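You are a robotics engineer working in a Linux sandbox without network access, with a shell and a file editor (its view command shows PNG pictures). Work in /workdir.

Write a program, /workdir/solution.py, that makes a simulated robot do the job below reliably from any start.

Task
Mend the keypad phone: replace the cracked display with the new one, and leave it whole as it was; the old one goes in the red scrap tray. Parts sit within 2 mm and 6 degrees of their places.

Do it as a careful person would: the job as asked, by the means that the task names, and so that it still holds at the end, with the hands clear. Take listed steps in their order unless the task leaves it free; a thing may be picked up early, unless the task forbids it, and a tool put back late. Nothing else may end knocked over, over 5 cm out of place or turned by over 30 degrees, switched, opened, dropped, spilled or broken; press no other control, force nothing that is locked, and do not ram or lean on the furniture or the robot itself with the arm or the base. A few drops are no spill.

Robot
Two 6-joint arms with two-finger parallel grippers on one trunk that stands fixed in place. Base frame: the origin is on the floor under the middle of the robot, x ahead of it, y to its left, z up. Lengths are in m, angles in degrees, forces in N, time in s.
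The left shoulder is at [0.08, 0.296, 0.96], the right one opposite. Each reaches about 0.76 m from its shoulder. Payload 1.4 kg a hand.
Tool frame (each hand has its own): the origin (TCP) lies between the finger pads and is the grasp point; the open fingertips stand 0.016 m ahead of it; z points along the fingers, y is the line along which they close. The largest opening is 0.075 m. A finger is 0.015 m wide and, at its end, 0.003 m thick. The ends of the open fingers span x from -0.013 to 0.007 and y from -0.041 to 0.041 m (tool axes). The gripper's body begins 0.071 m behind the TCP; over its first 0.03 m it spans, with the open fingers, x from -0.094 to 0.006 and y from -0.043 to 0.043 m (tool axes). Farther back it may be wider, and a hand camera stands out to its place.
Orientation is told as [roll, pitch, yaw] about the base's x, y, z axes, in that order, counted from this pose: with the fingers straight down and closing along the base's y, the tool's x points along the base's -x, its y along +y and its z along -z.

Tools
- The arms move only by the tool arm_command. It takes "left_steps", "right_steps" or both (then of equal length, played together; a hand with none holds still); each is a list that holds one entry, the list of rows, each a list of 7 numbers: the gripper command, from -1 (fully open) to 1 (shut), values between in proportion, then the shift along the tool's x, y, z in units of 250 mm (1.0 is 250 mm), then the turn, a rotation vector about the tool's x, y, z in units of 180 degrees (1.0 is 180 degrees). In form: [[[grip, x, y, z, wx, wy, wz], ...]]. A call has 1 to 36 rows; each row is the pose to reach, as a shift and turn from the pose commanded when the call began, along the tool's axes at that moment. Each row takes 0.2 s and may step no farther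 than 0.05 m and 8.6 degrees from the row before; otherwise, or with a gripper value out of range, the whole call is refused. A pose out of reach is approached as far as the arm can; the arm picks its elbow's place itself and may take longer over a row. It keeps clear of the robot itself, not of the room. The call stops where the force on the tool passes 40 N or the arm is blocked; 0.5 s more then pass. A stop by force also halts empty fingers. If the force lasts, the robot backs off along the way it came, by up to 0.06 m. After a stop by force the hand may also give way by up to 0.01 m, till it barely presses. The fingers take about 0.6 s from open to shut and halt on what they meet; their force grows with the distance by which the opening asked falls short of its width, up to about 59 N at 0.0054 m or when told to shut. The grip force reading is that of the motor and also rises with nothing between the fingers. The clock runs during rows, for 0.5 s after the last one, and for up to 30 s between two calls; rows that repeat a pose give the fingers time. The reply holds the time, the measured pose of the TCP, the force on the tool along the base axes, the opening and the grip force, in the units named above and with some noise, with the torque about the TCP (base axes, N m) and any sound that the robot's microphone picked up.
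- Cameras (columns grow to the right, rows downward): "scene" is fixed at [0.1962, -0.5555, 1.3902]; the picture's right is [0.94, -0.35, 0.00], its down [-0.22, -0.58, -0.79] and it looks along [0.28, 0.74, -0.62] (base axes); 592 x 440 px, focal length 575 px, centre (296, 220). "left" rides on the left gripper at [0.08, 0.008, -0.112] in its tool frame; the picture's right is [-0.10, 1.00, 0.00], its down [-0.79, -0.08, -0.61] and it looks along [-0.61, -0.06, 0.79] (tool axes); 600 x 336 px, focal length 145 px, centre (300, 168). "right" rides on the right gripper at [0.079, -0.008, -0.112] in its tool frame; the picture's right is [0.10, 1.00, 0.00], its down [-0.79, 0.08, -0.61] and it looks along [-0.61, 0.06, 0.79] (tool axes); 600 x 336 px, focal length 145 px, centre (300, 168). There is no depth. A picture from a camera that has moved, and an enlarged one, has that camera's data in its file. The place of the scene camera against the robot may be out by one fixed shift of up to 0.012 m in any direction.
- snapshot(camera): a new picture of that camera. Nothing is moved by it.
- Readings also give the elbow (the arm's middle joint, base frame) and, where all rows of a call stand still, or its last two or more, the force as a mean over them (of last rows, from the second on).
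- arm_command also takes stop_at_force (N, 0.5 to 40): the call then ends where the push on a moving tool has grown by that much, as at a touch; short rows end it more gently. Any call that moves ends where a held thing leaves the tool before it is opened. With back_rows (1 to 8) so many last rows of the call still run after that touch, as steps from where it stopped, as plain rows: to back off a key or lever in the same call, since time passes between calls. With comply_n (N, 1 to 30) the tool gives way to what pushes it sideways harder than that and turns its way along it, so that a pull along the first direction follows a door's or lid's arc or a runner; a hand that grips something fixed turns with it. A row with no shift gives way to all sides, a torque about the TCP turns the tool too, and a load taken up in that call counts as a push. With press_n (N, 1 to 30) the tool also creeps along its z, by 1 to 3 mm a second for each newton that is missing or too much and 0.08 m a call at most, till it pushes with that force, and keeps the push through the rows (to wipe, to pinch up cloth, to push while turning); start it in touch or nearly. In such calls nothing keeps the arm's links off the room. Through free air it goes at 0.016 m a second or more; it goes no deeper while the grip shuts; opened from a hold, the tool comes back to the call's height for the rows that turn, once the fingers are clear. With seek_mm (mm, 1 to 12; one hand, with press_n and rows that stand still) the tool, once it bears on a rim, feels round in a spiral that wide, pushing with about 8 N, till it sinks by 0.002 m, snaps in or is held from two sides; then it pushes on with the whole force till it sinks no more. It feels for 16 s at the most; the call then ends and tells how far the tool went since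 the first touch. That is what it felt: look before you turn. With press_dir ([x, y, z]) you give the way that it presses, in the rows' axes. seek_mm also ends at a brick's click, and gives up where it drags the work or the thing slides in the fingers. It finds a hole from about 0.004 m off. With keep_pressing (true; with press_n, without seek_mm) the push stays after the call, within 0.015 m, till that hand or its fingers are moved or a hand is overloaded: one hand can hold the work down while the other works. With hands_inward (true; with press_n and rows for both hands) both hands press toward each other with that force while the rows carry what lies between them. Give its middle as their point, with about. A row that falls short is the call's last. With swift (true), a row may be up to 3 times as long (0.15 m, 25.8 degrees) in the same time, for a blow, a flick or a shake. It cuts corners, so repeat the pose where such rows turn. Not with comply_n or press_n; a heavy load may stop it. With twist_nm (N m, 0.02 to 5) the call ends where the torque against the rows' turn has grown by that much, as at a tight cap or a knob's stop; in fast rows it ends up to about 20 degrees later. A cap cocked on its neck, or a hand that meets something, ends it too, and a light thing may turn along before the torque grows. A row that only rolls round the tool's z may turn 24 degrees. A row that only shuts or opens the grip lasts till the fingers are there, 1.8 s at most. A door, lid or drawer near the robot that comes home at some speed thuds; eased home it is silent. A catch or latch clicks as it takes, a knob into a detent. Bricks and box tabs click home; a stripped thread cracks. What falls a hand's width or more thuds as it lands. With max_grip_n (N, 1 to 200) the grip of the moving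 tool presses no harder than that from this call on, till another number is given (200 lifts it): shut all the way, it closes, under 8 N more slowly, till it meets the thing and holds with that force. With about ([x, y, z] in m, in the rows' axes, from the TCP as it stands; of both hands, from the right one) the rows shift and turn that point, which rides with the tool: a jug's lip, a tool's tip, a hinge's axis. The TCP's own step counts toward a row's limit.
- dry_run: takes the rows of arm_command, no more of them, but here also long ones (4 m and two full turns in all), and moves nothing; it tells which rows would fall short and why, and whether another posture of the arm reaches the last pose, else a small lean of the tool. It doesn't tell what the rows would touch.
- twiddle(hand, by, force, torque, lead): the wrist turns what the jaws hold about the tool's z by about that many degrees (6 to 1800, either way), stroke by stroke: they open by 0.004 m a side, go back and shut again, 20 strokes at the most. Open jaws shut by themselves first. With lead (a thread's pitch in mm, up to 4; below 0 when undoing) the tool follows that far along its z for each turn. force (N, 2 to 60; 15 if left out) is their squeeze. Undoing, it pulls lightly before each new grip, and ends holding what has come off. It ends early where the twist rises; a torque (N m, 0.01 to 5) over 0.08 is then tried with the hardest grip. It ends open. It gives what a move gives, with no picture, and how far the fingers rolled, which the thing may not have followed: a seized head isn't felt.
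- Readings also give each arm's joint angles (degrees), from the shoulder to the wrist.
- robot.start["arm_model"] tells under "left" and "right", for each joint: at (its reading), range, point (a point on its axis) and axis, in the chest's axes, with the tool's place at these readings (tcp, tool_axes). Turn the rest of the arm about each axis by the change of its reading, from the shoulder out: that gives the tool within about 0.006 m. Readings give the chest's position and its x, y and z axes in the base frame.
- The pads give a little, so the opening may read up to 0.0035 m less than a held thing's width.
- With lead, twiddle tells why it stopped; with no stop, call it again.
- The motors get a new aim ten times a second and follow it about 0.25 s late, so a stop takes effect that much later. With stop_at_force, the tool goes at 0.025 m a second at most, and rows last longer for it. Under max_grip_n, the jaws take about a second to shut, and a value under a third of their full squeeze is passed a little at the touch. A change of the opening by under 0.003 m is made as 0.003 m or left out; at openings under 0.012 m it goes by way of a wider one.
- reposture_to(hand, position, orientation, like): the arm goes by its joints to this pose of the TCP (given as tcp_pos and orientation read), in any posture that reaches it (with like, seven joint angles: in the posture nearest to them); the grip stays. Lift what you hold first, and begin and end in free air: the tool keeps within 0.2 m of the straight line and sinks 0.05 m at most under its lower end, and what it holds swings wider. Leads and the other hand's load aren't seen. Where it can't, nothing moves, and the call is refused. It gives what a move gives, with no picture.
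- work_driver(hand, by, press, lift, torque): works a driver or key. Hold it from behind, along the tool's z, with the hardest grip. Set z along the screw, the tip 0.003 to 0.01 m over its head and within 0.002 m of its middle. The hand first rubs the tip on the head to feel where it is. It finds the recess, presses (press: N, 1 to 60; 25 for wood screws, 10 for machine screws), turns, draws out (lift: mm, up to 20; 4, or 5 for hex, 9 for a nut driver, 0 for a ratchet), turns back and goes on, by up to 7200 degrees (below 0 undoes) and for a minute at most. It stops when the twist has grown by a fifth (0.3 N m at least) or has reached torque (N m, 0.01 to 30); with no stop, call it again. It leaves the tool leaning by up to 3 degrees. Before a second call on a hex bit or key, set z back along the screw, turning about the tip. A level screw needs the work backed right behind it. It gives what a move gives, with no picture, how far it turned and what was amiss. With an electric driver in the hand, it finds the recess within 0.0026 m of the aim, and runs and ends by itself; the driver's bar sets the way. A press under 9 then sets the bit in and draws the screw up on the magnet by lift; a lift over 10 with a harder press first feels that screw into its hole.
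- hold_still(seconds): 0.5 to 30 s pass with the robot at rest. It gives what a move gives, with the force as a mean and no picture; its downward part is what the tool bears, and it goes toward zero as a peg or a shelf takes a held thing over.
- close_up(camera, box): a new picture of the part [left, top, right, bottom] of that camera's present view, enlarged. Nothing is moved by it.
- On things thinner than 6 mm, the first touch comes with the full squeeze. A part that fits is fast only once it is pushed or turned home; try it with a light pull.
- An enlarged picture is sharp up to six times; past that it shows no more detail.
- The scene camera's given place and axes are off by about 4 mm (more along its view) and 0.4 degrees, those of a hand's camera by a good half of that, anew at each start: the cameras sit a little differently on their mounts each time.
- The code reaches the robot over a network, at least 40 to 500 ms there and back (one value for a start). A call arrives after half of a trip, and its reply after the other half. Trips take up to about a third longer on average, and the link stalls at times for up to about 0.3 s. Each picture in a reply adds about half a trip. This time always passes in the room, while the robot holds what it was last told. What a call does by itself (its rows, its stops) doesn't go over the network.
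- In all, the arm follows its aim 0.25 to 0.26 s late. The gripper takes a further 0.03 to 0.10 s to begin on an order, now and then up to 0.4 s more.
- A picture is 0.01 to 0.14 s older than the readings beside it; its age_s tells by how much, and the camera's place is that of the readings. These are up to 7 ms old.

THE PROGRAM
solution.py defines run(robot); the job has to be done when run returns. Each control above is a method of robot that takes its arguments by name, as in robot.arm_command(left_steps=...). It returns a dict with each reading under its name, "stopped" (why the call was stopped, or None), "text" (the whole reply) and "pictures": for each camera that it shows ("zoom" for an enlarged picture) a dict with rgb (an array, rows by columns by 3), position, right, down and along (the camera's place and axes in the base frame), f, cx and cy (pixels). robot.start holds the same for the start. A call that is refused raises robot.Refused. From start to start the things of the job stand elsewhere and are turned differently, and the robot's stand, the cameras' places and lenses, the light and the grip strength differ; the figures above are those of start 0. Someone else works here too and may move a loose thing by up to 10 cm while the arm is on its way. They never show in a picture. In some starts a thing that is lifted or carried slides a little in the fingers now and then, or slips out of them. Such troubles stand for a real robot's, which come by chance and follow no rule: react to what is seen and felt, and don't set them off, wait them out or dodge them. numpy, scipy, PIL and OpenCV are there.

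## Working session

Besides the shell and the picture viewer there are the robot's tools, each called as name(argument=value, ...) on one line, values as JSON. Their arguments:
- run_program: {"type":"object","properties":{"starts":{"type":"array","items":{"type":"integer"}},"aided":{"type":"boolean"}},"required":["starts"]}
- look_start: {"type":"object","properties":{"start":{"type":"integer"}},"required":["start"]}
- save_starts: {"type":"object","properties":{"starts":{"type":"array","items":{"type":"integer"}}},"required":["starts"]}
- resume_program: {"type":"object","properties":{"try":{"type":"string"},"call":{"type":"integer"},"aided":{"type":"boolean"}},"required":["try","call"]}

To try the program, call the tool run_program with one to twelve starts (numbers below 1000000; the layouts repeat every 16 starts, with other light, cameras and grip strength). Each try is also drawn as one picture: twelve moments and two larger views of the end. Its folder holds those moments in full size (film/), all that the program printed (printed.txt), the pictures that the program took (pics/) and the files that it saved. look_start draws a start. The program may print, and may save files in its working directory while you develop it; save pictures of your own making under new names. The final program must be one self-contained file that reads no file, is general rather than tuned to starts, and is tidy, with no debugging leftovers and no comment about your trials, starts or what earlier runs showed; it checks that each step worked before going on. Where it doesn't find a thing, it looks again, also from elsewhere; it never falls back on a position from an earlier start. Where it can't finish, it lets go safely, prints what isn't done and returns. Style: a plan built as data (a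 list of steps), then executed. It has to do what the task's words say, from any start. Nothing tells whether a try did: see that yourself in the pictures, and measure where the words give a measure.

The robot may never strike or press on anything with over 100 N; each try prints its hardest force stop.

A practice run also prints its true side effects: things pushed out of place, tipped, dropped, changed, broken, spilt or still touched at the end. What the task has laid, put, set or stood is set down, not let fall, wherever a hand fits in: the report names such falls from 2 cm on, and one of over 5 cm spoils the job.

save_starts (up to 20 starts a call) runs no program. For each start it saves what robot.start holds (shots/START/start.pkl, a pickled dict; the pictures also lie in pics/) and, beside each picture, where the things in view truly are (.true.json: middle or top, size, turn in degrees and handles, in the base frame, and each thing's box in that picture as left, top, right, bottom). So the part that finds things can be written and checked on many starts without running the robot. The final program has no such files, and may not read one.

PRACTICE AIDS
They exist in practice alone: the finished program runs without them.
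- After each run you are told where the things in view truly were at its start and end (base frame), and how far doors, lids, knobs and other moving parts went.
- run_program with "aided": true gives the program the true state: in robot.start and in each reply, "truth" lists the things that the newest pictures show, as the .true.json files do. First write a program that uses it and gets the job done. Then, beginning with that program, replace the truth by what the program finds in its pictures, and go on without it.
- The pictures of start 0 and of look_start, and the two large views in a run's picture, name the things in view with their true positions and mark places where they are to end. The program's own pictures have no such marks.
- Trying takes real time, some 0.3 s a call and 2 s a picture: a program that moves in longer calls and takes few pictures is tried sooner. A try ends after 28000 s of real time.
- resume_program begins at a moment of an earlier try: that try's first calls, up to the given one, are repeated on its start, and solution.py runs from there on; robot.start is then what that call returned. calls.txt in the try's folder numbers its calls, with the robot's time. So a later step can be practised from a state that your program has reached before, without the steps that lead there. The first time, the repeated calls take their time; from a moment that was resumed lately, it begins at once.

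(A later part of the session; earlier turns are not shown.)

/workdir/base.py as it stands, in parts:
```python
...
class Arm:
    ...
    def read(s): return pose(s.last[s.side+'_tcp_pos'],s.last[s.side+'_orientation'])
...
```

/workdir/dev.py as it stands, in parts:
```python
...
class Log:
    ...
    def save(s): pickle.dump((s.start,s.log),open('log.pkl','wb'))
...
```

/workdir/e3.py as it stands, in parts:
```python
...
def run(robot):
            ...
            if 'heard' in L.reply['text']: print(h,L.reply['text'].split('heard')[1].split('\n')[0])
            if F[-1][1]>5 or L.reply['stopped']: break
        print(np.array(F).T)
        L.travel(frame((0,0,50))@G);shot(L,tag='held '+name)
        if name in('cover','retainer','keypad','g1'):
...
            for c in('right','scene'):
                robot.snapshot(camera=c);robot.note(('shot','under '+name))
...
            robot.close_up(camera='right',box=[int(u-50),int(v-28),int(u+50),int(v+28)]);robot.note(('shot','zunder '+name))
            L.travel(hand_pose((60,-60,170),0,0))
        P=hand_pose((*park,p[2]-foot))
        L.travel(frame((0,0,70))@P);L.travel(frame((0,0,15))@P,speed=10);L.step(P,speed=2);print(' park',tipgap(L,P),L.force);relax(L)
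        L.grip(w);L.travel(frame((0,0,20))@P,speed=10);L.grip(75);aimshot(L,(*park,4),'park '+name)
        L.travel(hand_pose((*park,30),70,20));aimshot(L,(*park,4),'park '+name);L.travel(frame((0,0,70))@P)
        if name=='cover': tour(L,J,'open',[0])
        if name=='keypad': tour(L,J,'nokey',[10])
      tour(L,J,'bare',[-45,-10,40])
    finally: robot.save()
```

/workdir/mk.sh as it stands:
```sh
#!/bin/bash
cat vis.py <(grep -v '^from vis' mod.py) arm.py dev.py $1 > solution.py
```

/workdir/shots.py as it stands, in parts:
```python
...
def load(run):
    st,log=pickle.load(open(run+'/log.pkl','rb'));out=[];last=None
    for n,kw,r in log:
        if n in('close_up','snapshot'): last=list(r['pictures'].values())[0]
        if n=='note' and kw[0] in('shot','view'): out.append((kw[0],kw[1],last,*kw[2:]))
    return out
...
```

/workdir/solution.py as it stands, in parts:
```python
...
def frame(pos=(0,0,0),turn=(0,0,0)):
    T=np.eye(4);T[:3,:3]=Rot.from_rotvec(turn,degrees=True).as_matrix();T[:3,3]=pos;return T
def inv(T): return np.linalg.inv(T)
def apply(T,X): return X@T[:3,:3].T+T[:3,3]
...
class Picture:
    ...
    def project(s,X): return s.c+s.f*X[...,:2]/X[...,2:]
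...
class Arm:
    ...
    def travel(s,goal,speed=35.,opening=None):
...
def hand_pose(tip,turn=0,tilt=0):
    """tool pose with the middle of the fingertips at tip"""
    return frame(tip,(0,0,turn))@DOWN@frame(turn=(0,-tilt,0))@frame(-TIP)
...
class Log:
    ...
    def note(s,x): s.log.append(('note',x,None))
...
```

```bash
cd /workdir && cat arm.py dev.py e3.py shots.py
```

```text
JOINTS=[0,1,3,4,5,6]
DOWN=np.diag([-1.,1.,-1.,1.])
TIP=np.array([1.5,0,16.])
OPEN=75.
def read_pose(reply,side):
    T=frame(np.array(reply[side+'_tcp_pos'])*1000)
    T[:3,:3]=Rot.from_euler('xyz',reply[side+'_orientation'],degrees=True).as_matrix()
    return T@DOWN
def gap(A,B):
    """shift and turn from A to B in their common frame"""
    return np.r_[B[:3,3]-A[:3,3],Rot.from_matrix(B[:3,:3]@A[:3,:3].T).as_rotvec(degrees=True)]
def rotation(v):
    a=np.linalg.norm(v)+1e-15;x,y,z=v/a;K=np.array([[0,-z,y],[z,0,-x],[-y,x,0]])
    return np.eye(3)+np.sin(a)*K+(1-np.cos(a))*K@K
class Chain:
    def __init__(s,start,side):
        m=start['arm_model'][side];chest=np.array([0,0,start['chest position'][2]])
        s.at=np.array(m['at'])[JOINTS];s.limits=np.array(m['range'])[JOINTS]
        s.points=(np.array(m['point'])[JOINTS]+chest)*1000;ax=np.array(m['axis'])[JOINTS];s.axes=ax/np.linalg.norm(ax,axis=1)[:,None]
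        s.home=frame((np.array(m['tcp'])+chest)*1000);s.home[:3,:3]=Rot.from_matrix(np.array(m['tool_axes']).T).as_matrix()
    def forward(s,q,jac=False):
        R=np.eye(3);p=np.zeros(3);A=[];P=[]
        for ax,pt,a in zip(s.axes,s.points,np.radians(q-s.at)):
            A.append(R@ax);P.append(R@pt+p);R=R@rotation(ax*a);p=P[-1]-R@pt
        T=np.eye(4);T[:3,:3]=R;T[:3,3]=p;T=T@s.home
        if not jac: return T
        A=np.array(A)
        return T,np.vstack([np.cross(A,T[:3,3]-P).T*np.pi/180,A.T])
    def solve(s,T,q):
        q=np.array(q,float);w=np.array([1,1,1,3,3,3.])
        for _ in range(50):
            F,J=s.forward(q,True);e=gap(F,T)*w;J=J*w[:,None]
            if np.abs(e).max()<1e-3: return q,True
            d=np.linalg.solve(J.T@J+1e-3*np.eye(6),J.T@e);q+=d*min(1,15/np.abs(d).max())
        return q,False
class Arm:
    DEAD=np.array([.25,1.1,.45,.7,.45,.5])
    def __init__(s,robot,side,base):
        s.robot=robot;s.side=side;s.chain=Chain(robot.start,side)
        s.cmd=read_pose(robot.start,side);s.q=s.chain.at.copy();s.slack=np.zeros(6);s.opening=OPEN
        s.x=np.r_[np.zeros(6),.15,np.zeros(5),base]
        s.P=np.diag(np.r_[1,2,3,3,2,2,np.full(6,.07),15,15,10,2]**2)
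        s.take(robot.start)
        s.qc=s.q.copy();s.edge=np.array([-s.DEAD,s.DEAD])
        s.eye_given=inv(s.cmd)@Picture(robot.start['pictures'][side]).pose;s.eye=s.eye_given.copy()
    def moved(s,q):
        d=q-s.q;s.q=q;s.slack=np.clip(s.slack-d/.15,-1,1)
        s.P[:6,:6]+=np.diag(.04**2*np.minimum(1,np.abs(d)/.3)+.03**2*np.abs(d))
    def take(s,reply):
        s.reply=reply;s.width=reply[s.side+'_grip_width']*1000;s.squeeze=reply[s.side+'_grip_force']
        s.force=np.array(reply[s.side+'_force'])
        q=np.array(reply[s.side+'_joint angles'])[JOINTS];F,J=s.chain.forward(q,True)
        s.moved(q+np.linalg.solve(J.T@J+np.eye(6),J.T@gap(F,read_pose(reply,s.side))))
    def base(s,x=None):
        x=s.x if x is None else x
        return frame(x[12:15],(0,0,x[15]))
    def tool(s,x=None):
        x=s.x if x is None else x
        return s.base(x)@s.chain.forward(s.q+x[:6]+x[6:12]*s.slack)
    def camera(s): return s.tool()@s.eye
    def joints_for(s,T,seed=None):
        q,ok=s.chain.solve(inv(s.base())@T,(s.q if seed is None else seed)+s.x[:6])
        q=q-s.x[:6];b=s.x[6:12]
        slack=np.clip(s.slack-(q-b*s.slack-s.q)/.05,-1,1)
        return q-b*slack,ok
    def look(s,points,zoom=(2.4,5)):
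        """close-up round these points of the camera frame"""
        p=s.robot.start['pictures'][s.side];size=np.array(p['rgb'].shape[1::-1])
        uv=[p['cx'],p['cy']]+p['f']*points[:,:2]/np.maximum(points[:,2:],30)
        half=size/2/np.clip((size/(np.ptp(uv,axis=0)+10)).min(),*zoom)
        mid=np.clip((uv.min(0)+uv.max(0))/2,half,size-half)
        reply=s.robot.close_up(camera=s.side,box=[int(round(v)) for v in np.r_[mid-half,mid+half]])
        pic=Picture(reply['pictures']['zoom'])
        return pic
    def correct(s,seen,H,place,loose=False):
        """seen: the thing's pose in the camera. Gives its place in the jig frame."""
        def placed(u): return place@frame((u[16],u[17],0),(0,0,u[18]))
        def miss(u): return twist(inv(seen)@inv(s.tool(u[:16])@s.eye)@placed(u))
        u0=np.r_[s.x,0,0,0];P=np.zeros((19,19));P[:16,:16]=s.P;P[16:,16:]=np.eye(3)*(1e4 if loose else 0)
        R=np.linalg.inv(H)+np.diag([.05,.05,.05,.05,.05,.05])**2;u=u0
        for _ in range(3):
            r=miss(u);J=np.array([(miss(u+d)-r)/.01 for d in np.eye(19)*.01]).T
            K=P@J.T@np.linalg.inv(J@P@J.T+R);u=u0-K@(r+J@(u0-u))
        s.x=u[:16];s.P=((np.eye(19)-K@J)@P)[:16,:16]
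        return placed(u)
    def send(s,poses,openings=None,**options):
        openings=[s.opening]*len(poses) if openings is None else openings
        for k in range(0,len(poses),36):
            rows=[]
            for T,w in zip(poses[k:k+36],openings[k:k+36]):
                d=twist(inv(s.cmd)@T);rows.append([float(v) for v in(1-2*w/OPEN,*(d[:3]/250),*(d[3:]/180))])
            s.take(s.robot.arm_command(**{s.side+'_steps':[rows]},**options))
            s.cmd=T;s.opening=w
            if s.reply['stopped']:
                s.cmd=read_pose(s.reply,s.side);break
        s.qc=s.chain.solve(s.cmd,s.q)[0]
        return s.reply['stopped']
    def step(s,goal,speed=4.,rest=0,**options):
        """one short move, with each joint's friction taken up"""
        q0=s.q.copy();e=s.joints_for(goal)[0]-q0
        way=np.where(np.abs(e)>.06,np.sign(e),0);side=(way>0).astype(int);j=np.arange(6)
        lag=np.where(way!=0,s.edge[side,j],s.qc-q0);e=e*np.abs(way)
        n=int(np.ceil(max(np.linalg.norm(gap(s.tool(),goal)[:3])/speed,np.abs(e).max()/5,2)))
        path=[q0+lag+e*k/n for k in range(n+1)];path[0]=(path[0]+s.qc)/2
        stopped=s.send([s.chain.forward(q) for q in path+[path[-1]]*rest],**options)
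        s.edge[side,j]+=.6*np.abs(way)*(s.qc-s.q-s.edge[side,j])
        return stopped
    def travel(s,goal,speed=35.,opening=None):
        q=s.joints_for(goal)[0];way=np.sign(q-s.q);side=(way>0).astype(int)
        end=s.chain.forward(q+np.where(np.abs(q-s.q)>1,s.edge[side,np.arange(6)],s.edge.mean(0)))
        d=gap(s.cmd,end);n=int(np.ceil(1.3*max(np.linalg.norm(d[:3])/speed,np.linalg.norm(d[3:])/8,1)))
        t=np.arange(1,n+1)/n;t=t-.04*np.sin(2*np.pi*t);poses=[]
        for k in t:
            T=frame(turn=d[3:]*k)@s.cmd;T[:3,3]=s.cmd[:3,3]+d[:3]*k;poses.append(T)
        if opening is not None: s.opening=opening
        return s.send(poses)
    def grip(s,opening,rows=4,**options):
        return s.send([s.cmd]*rows,[opening]*rows,**options)
def hand_pose(tip,turn=0,tilt=0):
    """tool pose with the middle of the fingertips at tip"""
    return frame(tip,(0,0,turn))@DOWN@frame(turn=(0,-tilt,0))@frame(-TIP)
import pickle,time
from PIL import Image
np.set_printoptions(suppress=True,linewidth=200,precision=2)
class Log:
    def __init__(s,robot): s.r=robot;s.start=robot.start;s.log=[];s.Refused=robot.Refused
    def __getattr__(s,n):
        f=getattr(s.r,n)
        def g(**kw):
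            r=f(**kw);s.log.append((n,kw,r));return r
        return g
    def note(s,x): s.log.append(('note',x,None))
    def save(s): pickle.dump((s.start,s.log),open('log.pkl','wb'))
def truth(rep,name): return [t for t in rep['truth'] if t['name']==name]
def corners(S): return np.vstack([s.corners for s in S])
def setup(robot):
    c=truth(robot.start,'keypad phone body')[0]['centre'];B=inv(frame((c[0]*1000,c[1]*1000,740),(0,0,-90)))
    return [Arm(robot,s,[*B[:3,3],90]) for s in('left','right')]
def calib(a):
    F=fingers(F0,a.width);pic=a.look(apply(inv(a.eye),np.array([[7,-45,18],[7,45,18],[0,0,-15.]])),(5,5))
    T,q,H,e=fit(pic,F,inv(a.eye),BACK,sigma=(3,3,3,.1,.1,.1),reaches=(24,24,16,12,8,5,3,2));a.eye=inv(T);print('eye',twist(a.eye),q)
def see(a,S,extra=(),wide=False,tag=None):
    M=build(P0);pic=a.look(apply(inv(a.camera()),corners(M['jig'])));T=inv(a.camera())
    oth=[(M['table'],None),(fingers(F0,a.width),inv(a.eye))]+list(extra)
    if wide: T=coarse(pic,S,T,oth,span=30,step=2,yaws=(-6,-4,-2,0,2,4,6),blur=3)[1]
    T,q,H,e=fit(pic,S,T,oth,reaches=(12,12,8,8,5,3,2,2) if wide else (8,5,3,2,2))
    before=a.tool();a.correct(T,H,np.eye(4))
    a.robot.note(('view',tag,T,a.eye.copy(),a.width))
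    return q,gap(before,a.tool())
def tipgap(a,G): return gap(G@frame(TIP),a.tool()@frame(TIP))
def lookjig(a,S):
    q,d=see(a,S);return q
def relax(a): a.send([a.chain.forward(a.q+[0,0,-.2,0,0,0])])
def descend(a,G,S,tol=1.3):
    a.travel(frame((0,0,20))@G,speed=10);lookjig(a,S)
    a.step(G,speed=2);relax(a);q=lookjig(a,S);print(' at',tipgap(a,G),round(q,2))
    for k in range(6):
        if np.abs(tipgap(a,G)[:3]).max()<tol: break
        a.step(G,speed=2);relax(a);q=lookjig(a,S);print(' at',tipgap(a,G),round(q,2))
def shot(a,z=5,tag='hand'):
    p=a.look(apply(inv(a.eye),np.array([[7,-35,18],[7,35,18],[0,0,-5.]])),(z,z));a.robot.note(('shot',tag,inv(a.camera()),a.eye.copy(),a.width))
def aimshot(a,p,tag,z=6):
    a.look(apply(inv(a.camera()),np.array([p],float)),(z,z));a.robot.note(('shot',tag,inv(a.camera()),a.eye.copy(),a.width))
def tour(a,S,tag,xs):
    for x in xs:
      for turn,tilt in((0,-25),(0,25),(90,0),(90,35),(150,15)):
        G=hand_pose((x,0,42),turn,tilt)@frame((-40,0,0))
        G[2,3]+=48-apply(G,TIP)[2]
        a.travel(G);q=lookjig(a,S);aimshot(a,(x,0,30),tag);print(tag,x,turn,tilt,round(q,2))
      a.travel(hand_pose((x,0,90),60))
def run(robot):
    robot=Log(robot);L,R=setup(robot);M=build(P0);W=whole(M)
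    R.travel(R.base()@frame((300,-330,900))@DOWN);R.travel(R.base()@frame((340,-220,850),(0,0,80))@DOWN@frame(turn=(0,-55,0)))
    L.travel(hand_pose((-20,-60,150),0,0));calib(L)
    L.travel(hand_pose((0,0,100),0,0));print(*see(L,W,wide=True),L.x)
    J=M['jig'][:-1]+[Solid(-66,66,-27,27,20,36,'unknown',edges='')]
    jobs=[('g1',(-53,0,30),75,(100,-100),26.3,M['jig']+M['cover']+M['keypad']),('g2',(53,0,30),75,(135,-100),26.3,M['jig']+M['cover']+M['keypad']),('cover',(0,0,31),70,(0,-100),29,W[:-22]+M['keypad']),
       ('keypad',(25,0,35.5),55,(-135,0),30.5,J),('retainer',(-24,0,31),55,(-200,0),29,J),('display',(-24,0,32),50,(-260,0),29,J)]
    try:
      for name,p,w,park,foot,S in jobs:
        G=hand_pose(p);L.travel(frame((0,0,50))@G,opening=w);lookjig(L,S)
        descend(L,G,S);shot(L)
        L.grip(0,rows=6,max_grip_n=25);print(name,L.width,L.squeeze,L.force,tipgap(L,G));shot(L,tag='grip '+name)
        C=L.cmd.copy();F=[]
        for h in range(8,70,5):
            L.send([frame((0,0,h))@C]*2);F.append((L.force[2],tipgap(L,G)[2]))
            if 'heard' in L.reply['text']: print(h,L.reply['text'].split('heard')[1].split('\n')[0])
            if F[-1][1]>5 or L.reply['stopped']: break
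        print(np.array(F).T)
        L.travel(frame((0,0,50))@G);shot(L,tag='held '+name)
        if name in('cover','retainer','keypad','g1'):
            L.travel(hand_pose((60,-60,170),0,0));L.travel(hand_pose((130,-60,190),0,60))
            for c in('right','scene'):
                robot.snapshot(camera=c);robot.note(('shot','under '+name))
            t=[t for t in robot.log[-4][2]['truth'] if 'centre' in t and t['centre'][2]>.85 and 'leaf' not in t['name']]
            if t: b=t[0]['box'];u,v=(b[0]+b[2])/2,(b[1]+b[3])/2;robot.close_up(camera='right',box=[int(u-50),int(v-28),int(u+50),int(v+28)]);robot.note(('shot','zunder '+name))
            L.travel(hand_pose((60,-60,170),0,0))
        P=hand_pose((*park,p[2]-foot))
        L.travel(frame((0,0,70))@P);L.travel(frame((0,0,15))@P,speed=10);L.step(P,speed=2);print(' park',tipgap(L,P),L.force);relax(L)
        L.grip(w);L.travel(frame((0,0,20))@P,speed=10);L.grip(75);aimshot(L,(*park,4),'park '+name)
        L.travel(hand_pose((*park,30),70,20));aimshot(L,(*park,4),'park '+name);L.travel(frame((0,0,70))@P)
        if name=='cover': tour(L,J,'open',[0])
        if name=='keypad': tour(L,J,'nokey',[10])
      tour(L,J,'bare',[-45,-10,40])
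    finally: robot.save()
import pickle,sys,numpy as np,cv2
from PIL import Image
def load(run):
    st,log=pickle.load(open(run+'/log.pkl','rb'));out=[];last=None
    for n,kw,r in log:
        if n in('close_up','snapshot'): last=list(r['pictures'].values())[0]
        if n=='note' and kw[0] in('shot','view'): out.append((kw[0],kw[1],last,*kw[2:]))
    return out
if __name__=='__main__':
    S=[s for s in load(sys.argv[1]) if s[0]=='shot' and any(str(s[1]).startswith(t) for t in sys.argv[5:])]
    cols=int(sys.argv[3]);sc=float(sys.argv[4]);ims=[]
    for s in S:
        im=cv2.resize(s[2]['rgb'],None,fx=sc,fy=sc,interpolation=cv2.INTER_CUBIC);cv2.putText(im,str(s[1]),(5,20),0,.6,(0,255,0),2);ims.append(im)
    while len(ims)%cols: ims.append(ims[0]*0)
    Image.fromarray(np.vstack([np.hstack(ims[i:i+cols]) for i in range(0,len(ims),cols)])).save(sys.argv[2])
```

```bash
cd /workdir && python3 - <<'E'
s=open('e3.py').read()
a=s.index("            t=[t for t in robot.log[-4]")
b=s.index("            L.travel(hand_pose((60,-60,170),0,0))\n        P=")
new='''            pic=Picture(robot.snapshot(camera='right')['pictures']['right']);u,v=pic.project(apply(inv(pic.pose),np.array(L.reply['left_tcp_pos'])*1000+apply(frame(turn=(0,0,0)),np.zeros(3))))
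            u=np.clip(u,55,545);v=np.clip(v,30,305)
            robot.close_up(camera='right',box=[int(u-50),int(v-28),int(u+50),int(v+28)]);robot.note(('shot','zunder '+name))
'''
open('e3.py','w').write(s[:a]+new+s[b:])
E
./mk.sh e3.py && python3 -c "import ast;ast.parse(open('/workdir/solution.py').read())"
```

```text
(no output)
```

run_program(starts=[2], aided=true)

```text
start 2: the program ran to its end; ended at 348 s after 291 calls; force stops 0; side effects: none; picture: runs/022_start2/film.png
truly, at the start (base frame, m): new display middle [0.278, 0.222, 0.755], turned -68.0 degrees; keypad middle [0.4, 0.06, 0.775], turned -90.0 degrees; keypad phone body middle [0.4, 0.085, 0.766], turned -90.0 degrees; blue front cover middle [0.4, 0.085, 0.774], turned -90.0 degrees; yellow guard middle [0.4, 0.138, 0.773], turned -90.0 degrees; yellow guard middle [0.4, 0.032, 0.773], turned -90.0 degrees; cracked display middle [0.4, 0.109, 0.771], turned -90.0 degrees; red scrap tray inside top [0.42, -0.215, 0.744], turned -90.0 degrees; display rest board middle [0.278, 0.222, 0.746], turned -72.0 degrees; red scrap tray middle [0.42, -0.215, 0.751], turned -90.0 degrees; phone repair leaflet middle [0.578, 0.081, 0.873], turned -87.0 degrees
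truly, at the end (base frame, m): new display middle [0.278, 0.222, 0.755], turned -68.0 degrees; keypad middle [0.401, 0.22, 0.745], turned -90.0 degrees; keypad phone body middle [0.4, 0.085, 0.766], turned -90.0 degrees; steel retainer middle [0.402, 0.279, 0.743], turned -90.0 degrees; blue front cover middle [0.3, 0.086, 0.744], turned -90.0 degrees; yellow guard middle [0.3, -0.012, 0.747], turned -90.0 degrees; yellow guard middle [0.301, -0.046, 0.747], turned -89.0 degrees; cracked display middle [0.4, 0.341, 0.742], turned -90.0 degrees; red scrap tray inside top [0.42, -0.215, 0.744], turned -90.0 degrees; red scrap tray middle [0.42, -0.215, 0.751], turned -90.0 degrees; phone repair leaflet middle [0.578, 0.081, 0.873], turned -87.0 degrees; display rest board middle [0.278, 0.222, 0.746], turned -72.0 degrees; aluminium plunger middle [0.352, -0.541, 0.781], turned -90.0 degrees; aluminium plunger middle [0.296, -0.541, 0.781], turned -90.0 degrees; blue cartridge middle [0.464, -0.541, 0.789], turned -90.0 degrees; cartridge board middle [0.38, -0.565, 0.749], turned -90.0 degrees
eye [  77.67    7.05 -109.12  -28.41  -31.45   91.77] 0.9119496855345912
0.9299191374663073 [-7.15  1.14 -0.9  -1.7   1.81  1.36] [  -0.28    0.44    0.37    1.64    0.38    0.8     0.15   -0.      0.      0.      0.      0.     88.21 -391.82 -737.81   90.28]
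 at [-0.79 -0.68 -1.61 -0.2   0.38 -0.04] 0.92
 at [ 0.98 -0.17 -0.22  0.28 -0.39  0.09] 0.89
g1 57.4 21.4 [ 0.2  0.8 -0.4] [ 1.02 -0.03 -0.19  0.3  -0.4   0.06]
18 : pop
[[-3.4  -6.5  -1.6 ]
 [ 0.12  0.82 12.08]]
 park [ 0.34  0.12  1.89 -0.07  0.16 -0.13] [-0.2 -0.4  3.6]
 at [-1.47 -1.4  -1.13 -0.31  0.15  0.12] 0.99
 at [ 0.25  0.53 -0.5   0.16 -0.06 -0.13] 0.98
g2 57.4 22.1 [ 0.  -0.1 -0.5] [ 0.28  0.15 -0.61  0.07 -0.1  -0.13]
13 : pop
[[-3.6  -1.7  -2.3 ]
 [-0.27  3.3   6.41]]
 park [-1.09 -0.07  0.93  0.01  0.28 -0.11] [ 0.  -0.9  3.7]
 at [-1.1   0.61  0.13  0.11  0.01  0.02] 0.76
cover 51.3 21.5 [-0.9  1.3  0.6] [-0.77  0.01 -0.27 -0.05 -0.09  0.01]
28 : pop
[[-3.9  -5.9  -7.   -9.2  -1.7 ]
 [ 0.08  0.34  0.46  0.67 19.82]]
 park [ 0.48 -0.79  0.58 -0.34  0.03 -0.02] [-0.8  0.7  2.3]
open 0 0 -25 1.0
open 0 0 25 0.95
open 0 90 0 0.99
open 0 90 35 0.89
open 0 150 15 0.92
 at [ 1.37  1.36  0.62  0.52 -0.38  0.07] 0.99
 at [ 0.44 -0.35 -0.18 -0.03 -0.08 -0.22] 1.0
keypad 32.300000000000004 20.7 [ 0.1 -0.4 -0.3] [ 0.39 -0.32 -0.18 -0.04 -0.06 -0.24]
[[-1.6  -2.6  -1.1 ]
 [ 0.23  2.17  6.42]]
 park [ 0.12 -1.23 -1.75 -0.41  0.17  0.25] [-0.6 -0.3  0.2]
nokey 10 0 -25 1.0
nokey 10 0 25 0.94
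nokey 10 90 0 0.98
nokey 10 90 35 0.32
nokey 10 150 15 0.96
 at [-0.97 -0.23 -0.01 -0.19  0.41 -0.08] 0.99
retainer 38.800000000000004 21.0 [-1.5  0.7  0.1] [-0.39  0.02 -0.09 -0.15  0.27  0.01]
23 : pop
[[-2.7  -6.   -8.6  -2.4 ]
 [ 0.39  0.55  0.81  9.93]]
 park [-0.48  0.65 -0.18 -0.02  0.14  0.14] [-0.1  0.6  1.2]
 at [ 0.38  1.54  0.84  0.1  -0.45  0.19] 0.99
 at [-2.65 -1.63 -0.89 -0.59  0.33  0.24] 0.99
 at [ 1.35  3.5   1.48  0.64 -0.44  0.16] 1.0
 at [-0.89 -0.16  0.26 -0.09  0.13 -0.02] 0.99
display 31.9 21.2 [-0.8  0.7 -0.2] [-0.18  0.57  0.59  0.01 -0.   -0.02]
[[-2.2  -2.3  -0.9 ]
 [ 2.1   4.37  9.19]]
 park [ 1.51 -0.93 -0.59 -0.4  -0.08 -0.11] [-0.6  0.3  0.9]
bare -45 0 -25 1.0
bare -45 0 25 0.98
bare -45 90 0 0.96
bare -45 90 35 0.59
bare -45 150 15 0.98
bare -10 0 -25 1.0
bare -10 0 25 0.98
bare -10 90 0 0.99
bare -10 90 35 0.91
bare -10 150 15 0.93
bare 40 0 -25 1.0
bare 40 0 25 0.98
bare 40 90 0 0.92
bare 40 90 35 0.9
bare 40 150 15 0.97
```

```bash
cd /workdir && python3 shots.py runs/022_start2 m.png 3 1.1 bare && python3 shots.py runs/022_start2 m2.png 3 1.1 zunder park
```

```text
(no output)
```

View /workdir/m.png

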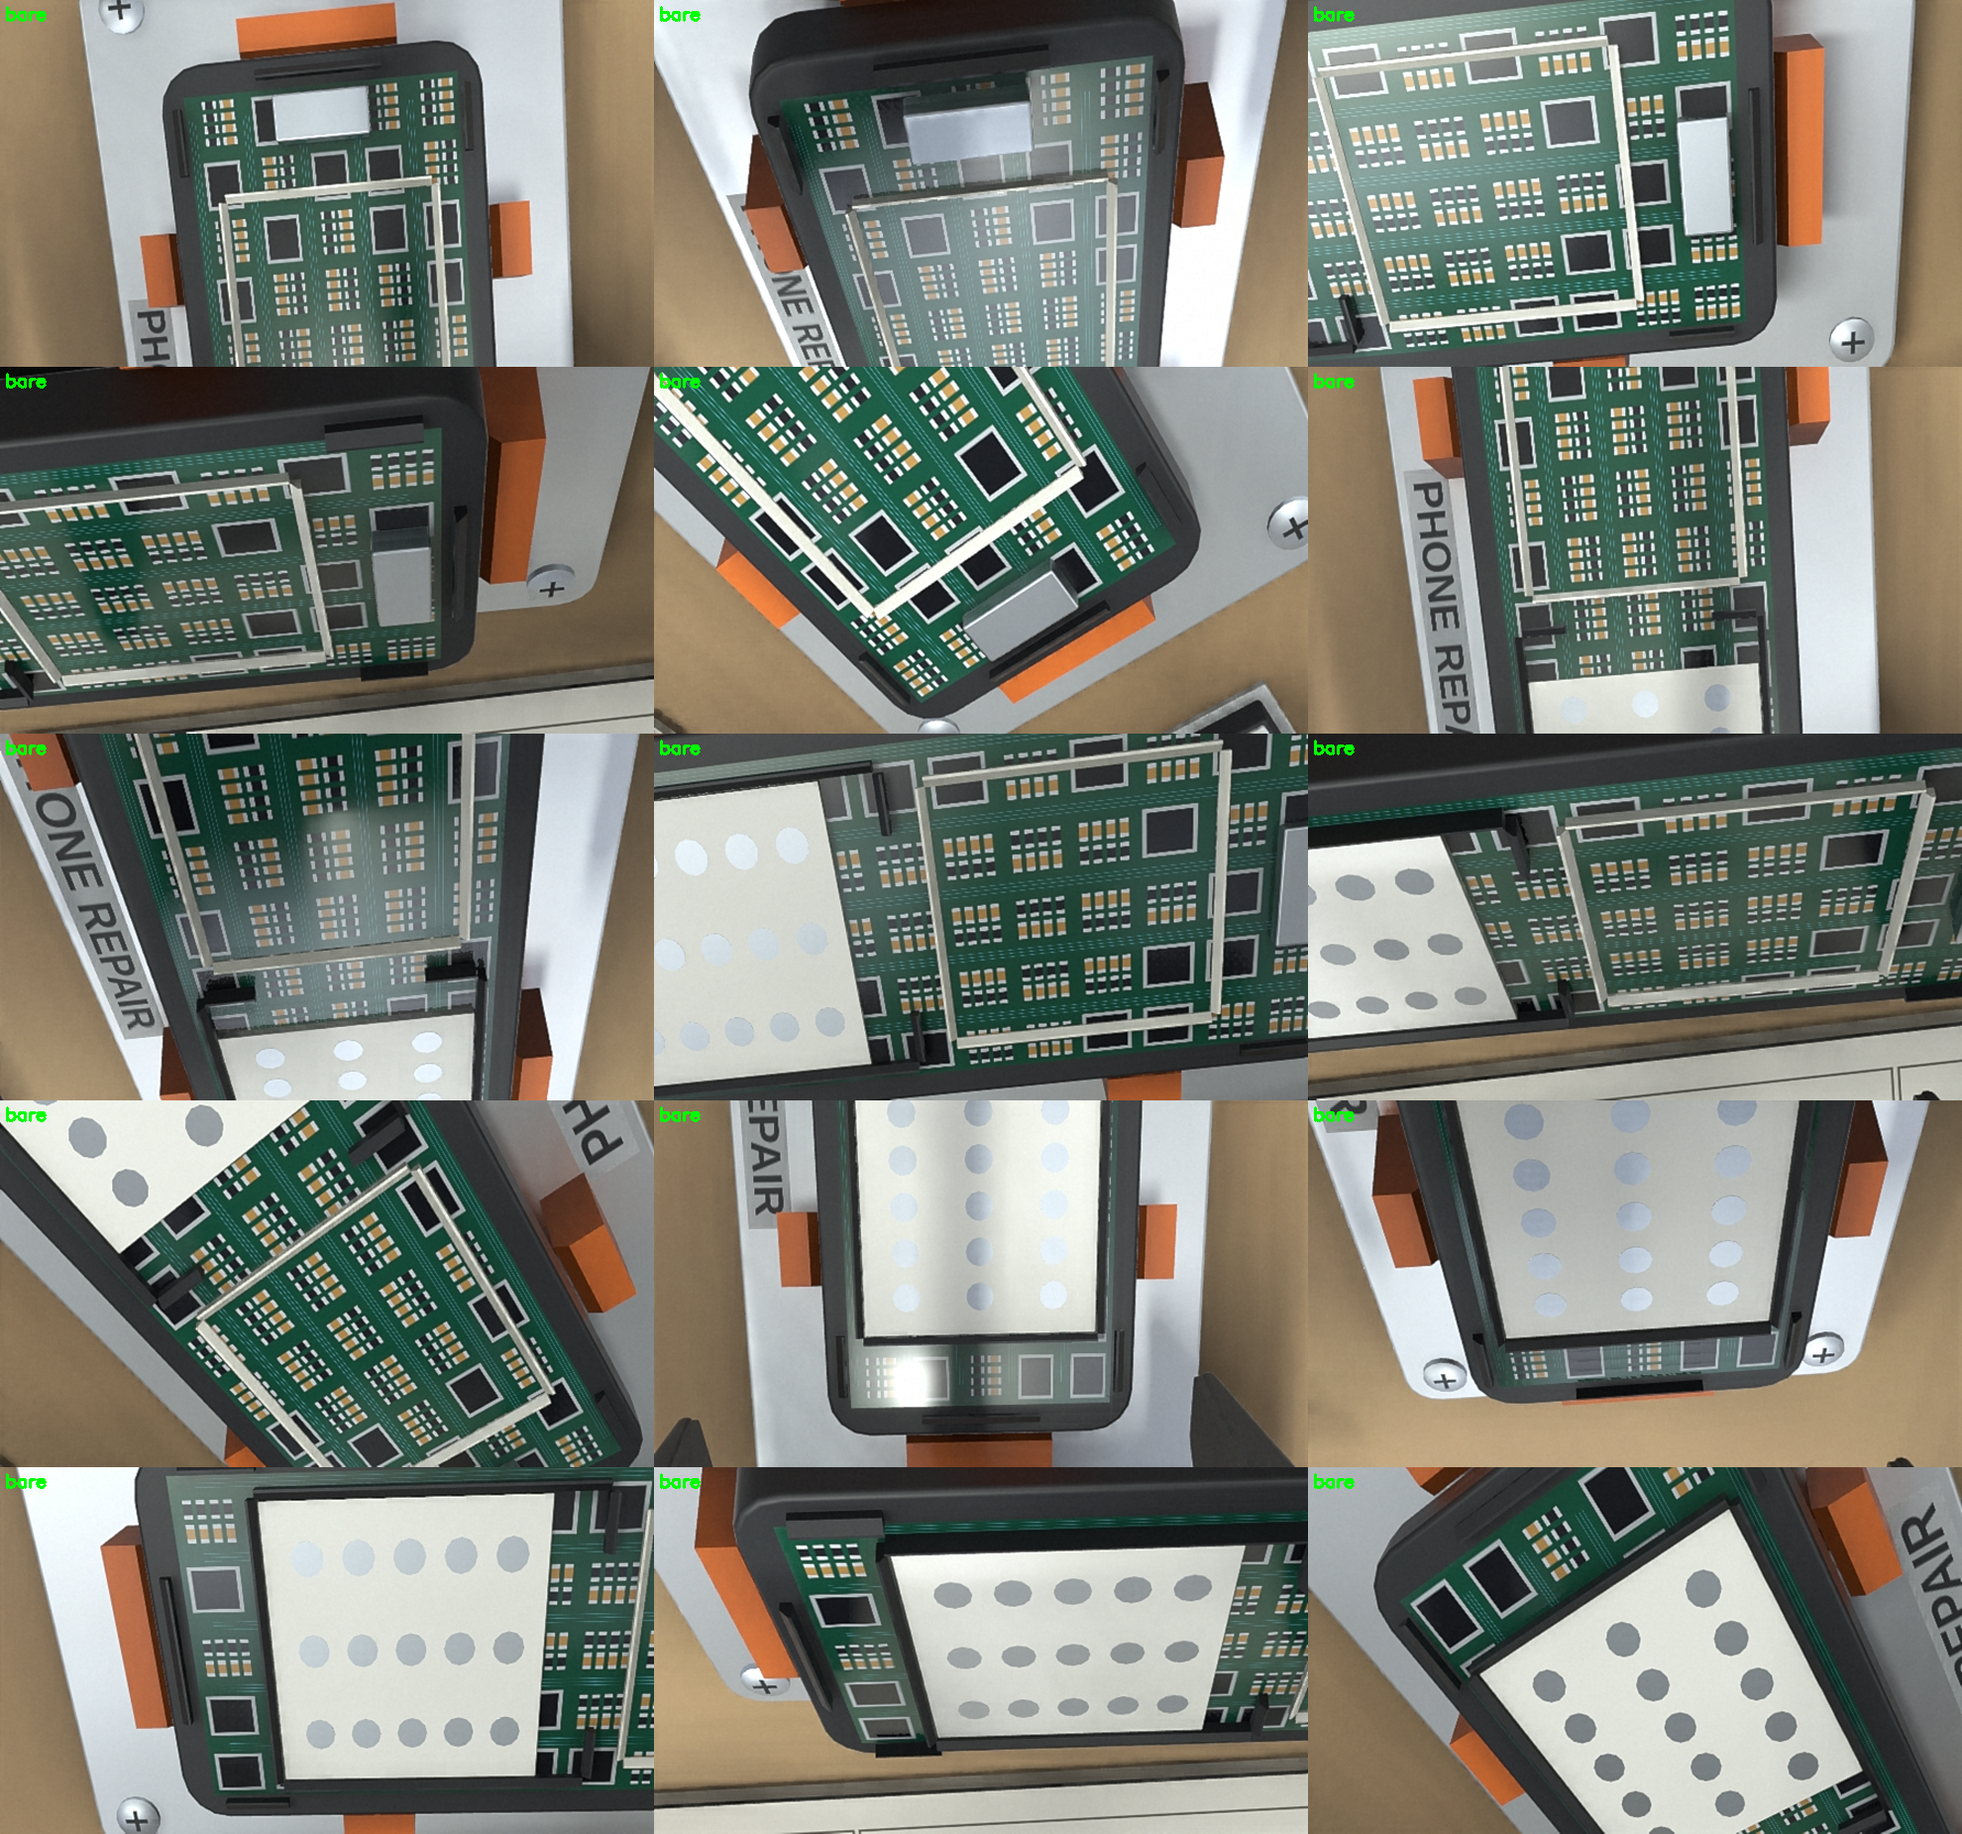

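View /workdir/m2.png

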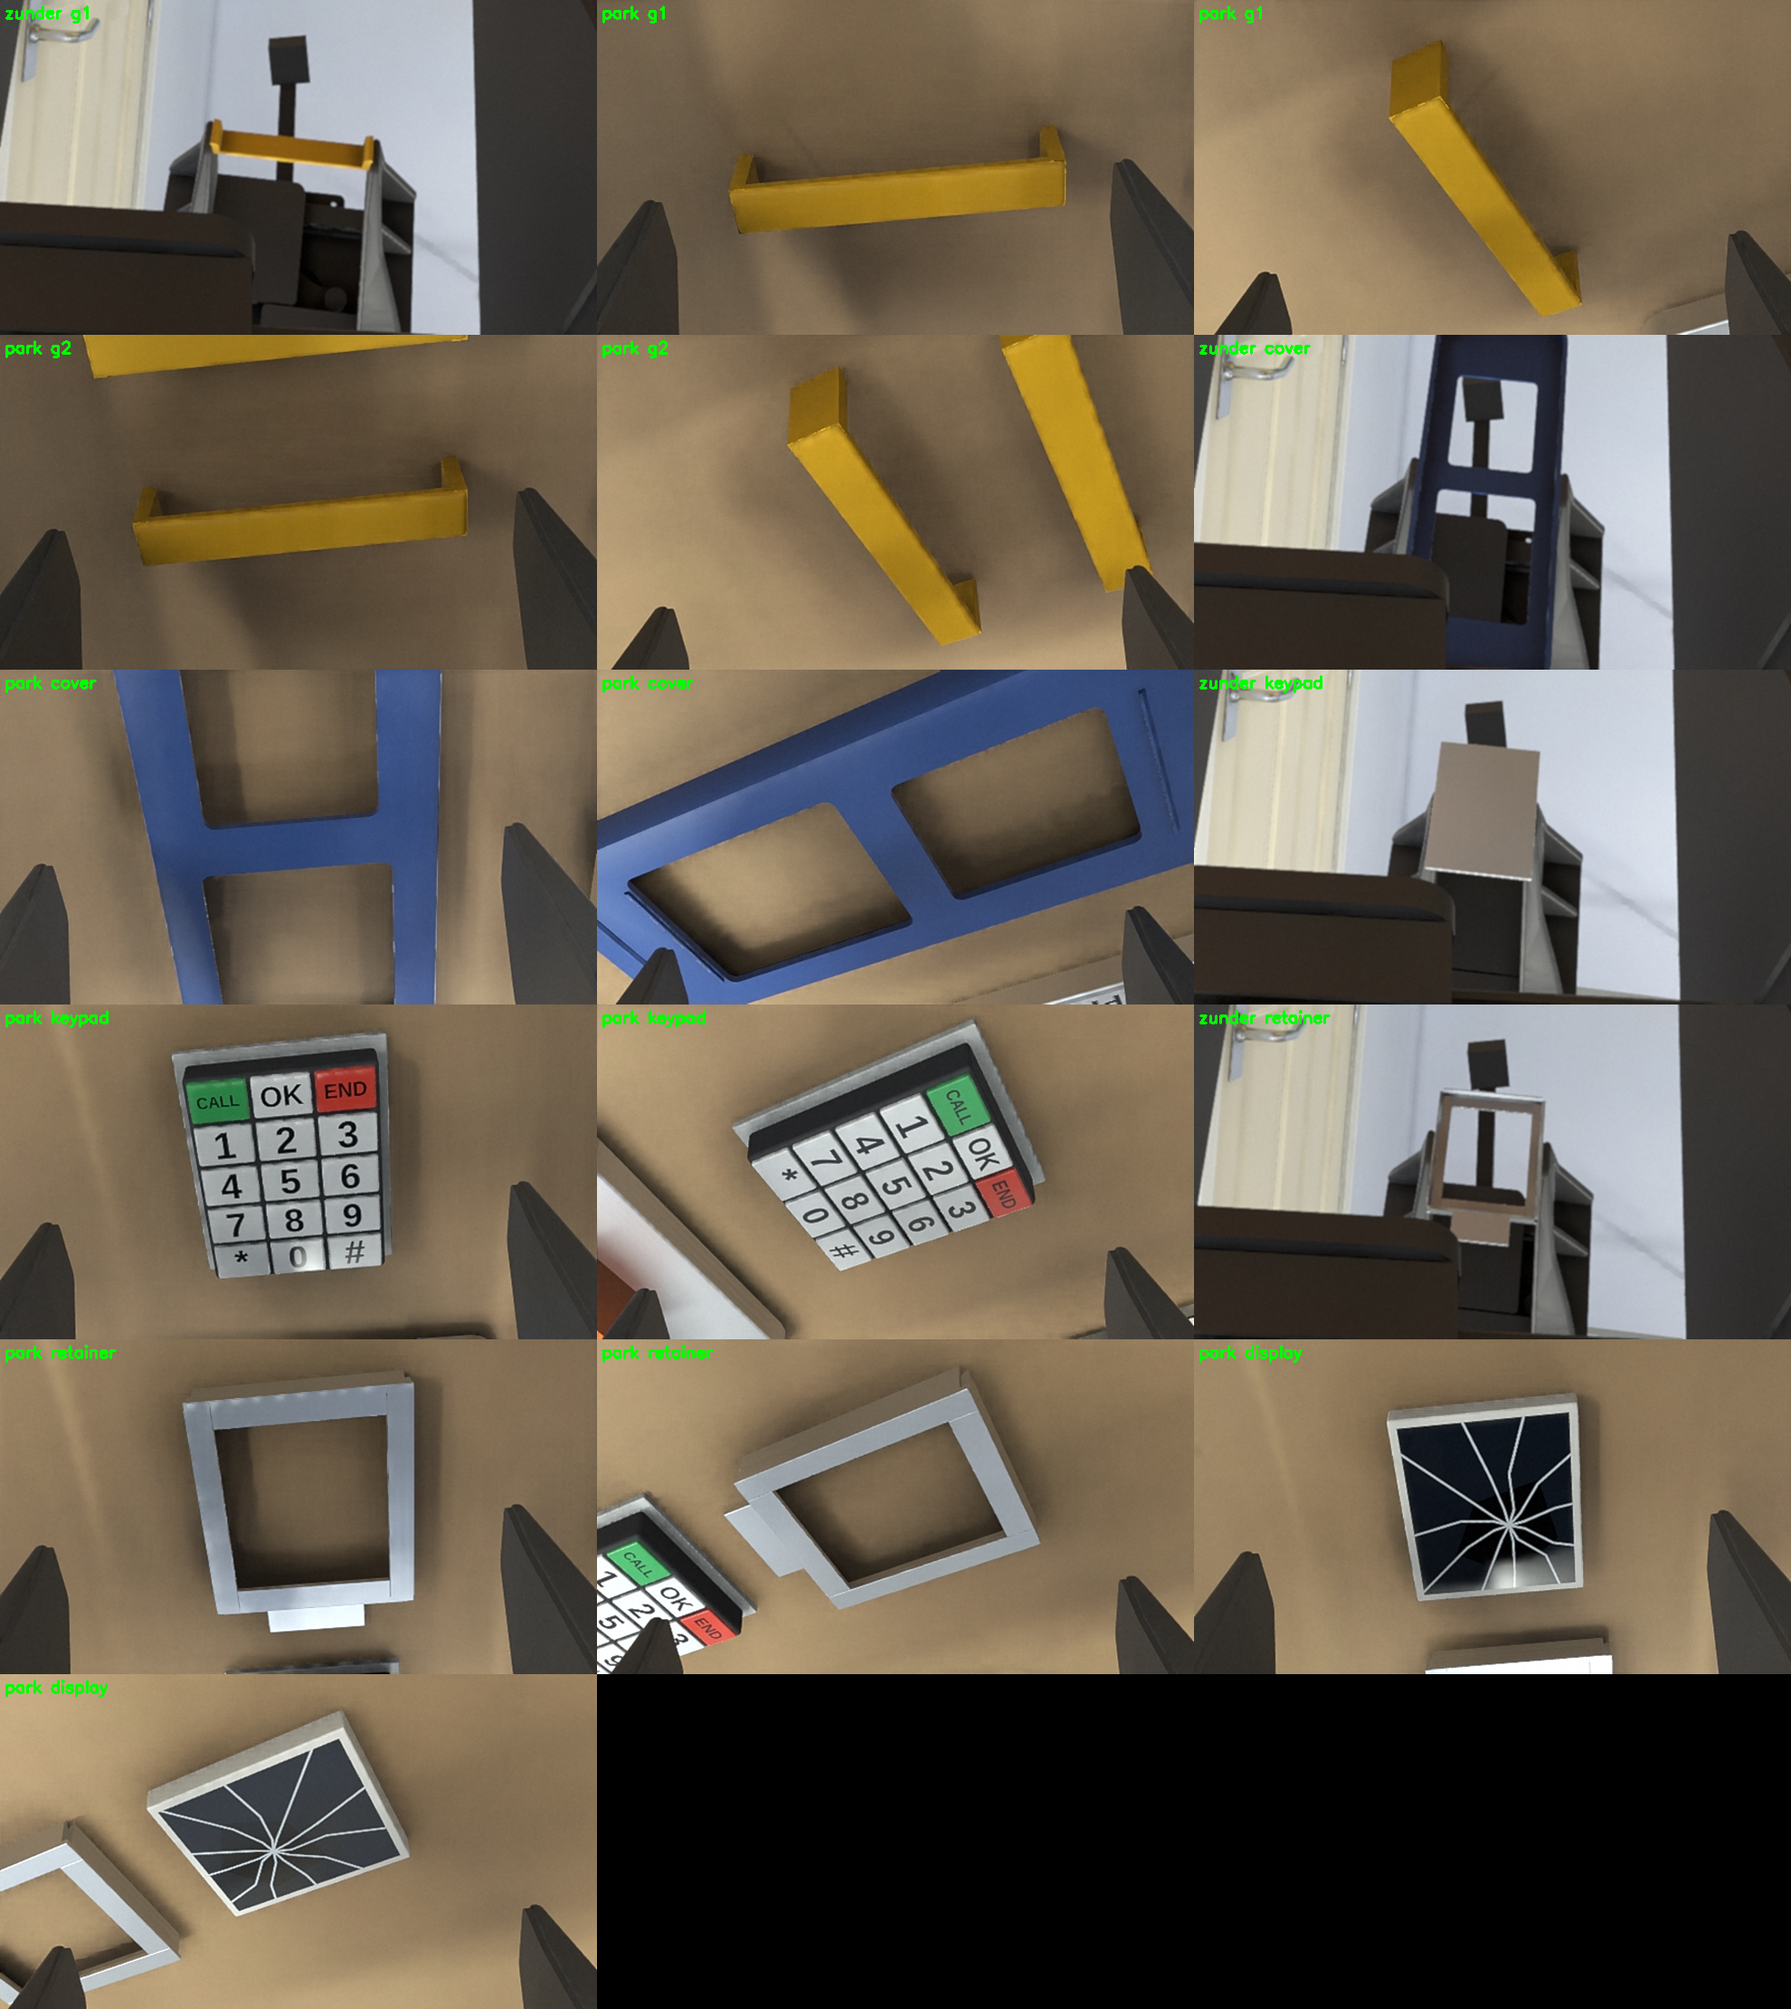

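```bash
cd /workdir && cat ba.py && python3 - <<'E'
from shots import *
S=[s for s in load('runs/022_start2') if s[0]=='shot' and s[1]=='bare']
crops=[(1,(400,140)),(3,(250,90)),(3,(400,130)),(4,(380,70)),(6,(420,180)),(8,(170,50)),(9,(110,130)),(13,(130,30)),(13,(110,110))]
ims=[]
for i,(x,y) in crops:
    im=S[i][2]['rgb'][y:y+80,x:x+100];ims.append(cv2.resize(im,None,fx=5,fy=5,interpolation=cv2.INTER_CUBIC))
Image.fromarray(np.vstack([np.hstack(ims[i:i+3]) for i in range(0,9,3)])).save('m.png')
E
```

```text
from vis import *
def bundle(P,names,views,getsolids,others,iters=6,psig={},reaches=(6,5,4,3,3,2,2,2),verbose=True):
    """views: list of dict(pic,T,key,sigma)"""
    P=dict(P);Pin=dict(P)
    for reach in reaches[:iters]:
        n=len(names);Hs=np.diag([1/psig.get(k,2.)**2 for k in names]);bs=Hs@np.array([Pin[k]-P[k] for k in names]);keep=[];cache={};tot=[]
        for v in views:
            key=v['key']
            if key not in cache:
                S=getsolids(P,key);E=np.concatenate([s.edges for s in S])
                dE=[(np.concatenate([s.edges for s in getsolids({**P,k:P[k]+.01},key)])-E)/.01 for k in names]
                cache[key]=(S,np.array(dE))
            S,dE=cache[key];pic=v['pic'];sig=v.get('sigma',(20,20,20,10,10,10))
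            T,q,H,e=fit(pic,S,v['T'],others(P,v),sigma=sig,reaches=(reach,),prior=v.get('prior'))
            v['T']=T;v['e']=e;v['q']=q
            if H is None: continue
            r=((e['goal']-pic.project(apply(T,e['X'])))*e['n']).sum(1);J=jacobian(pic,T,e['X'],e['n'])
            dX=dE[:,e['k'],0]*(1-e['t'])[None,:,None]+dE[:,e['k'],1]*e['t'][None,:,None]
            B=np.einsum('pnc,nc->np',dX,J[:,:3]);w=e['w']/(1+(r/(reach/2))**2)**2/4
            W=np.diag(1/np.array(sig,float)**2)
            A=J.T@(J*w[:,None])+W;C=J.T@(B*w[:,None]);Ai=np.linalg.inv(A)
            ga=J.T@(w*r)+(W@twist(inv(T)@v['prior']) if v.get('prior') is not None else 0)
            Hs+=B.T@(B*w[:,None])-C.T@Ai@C;bs+=B.T@(w*r)-C.T@Ai@ga;keep.append((v,Ai,C,ga));tot.append((q,np.sqrt((w*r*r).sum()/w.sum())))
        x=np.linalg.solve(Hs,bs)
        for k,d in zip(names,x):P[k]+=d
        for v,Ai,C,ga in keep:
            y=Ai@(ga-C@x);v['T']=v['T']@frame(y[:3],y[3:])
        if verbose: print(reach,np.mean(tot,0).round(3))
    sd=np.sqrt(np.diag(np.linalg.inv(Hs)))
    print(', '.join(f'{k}={P[k]:.2f}({s:.2f})' for k,s in zip(names,sd)))
    return P
```

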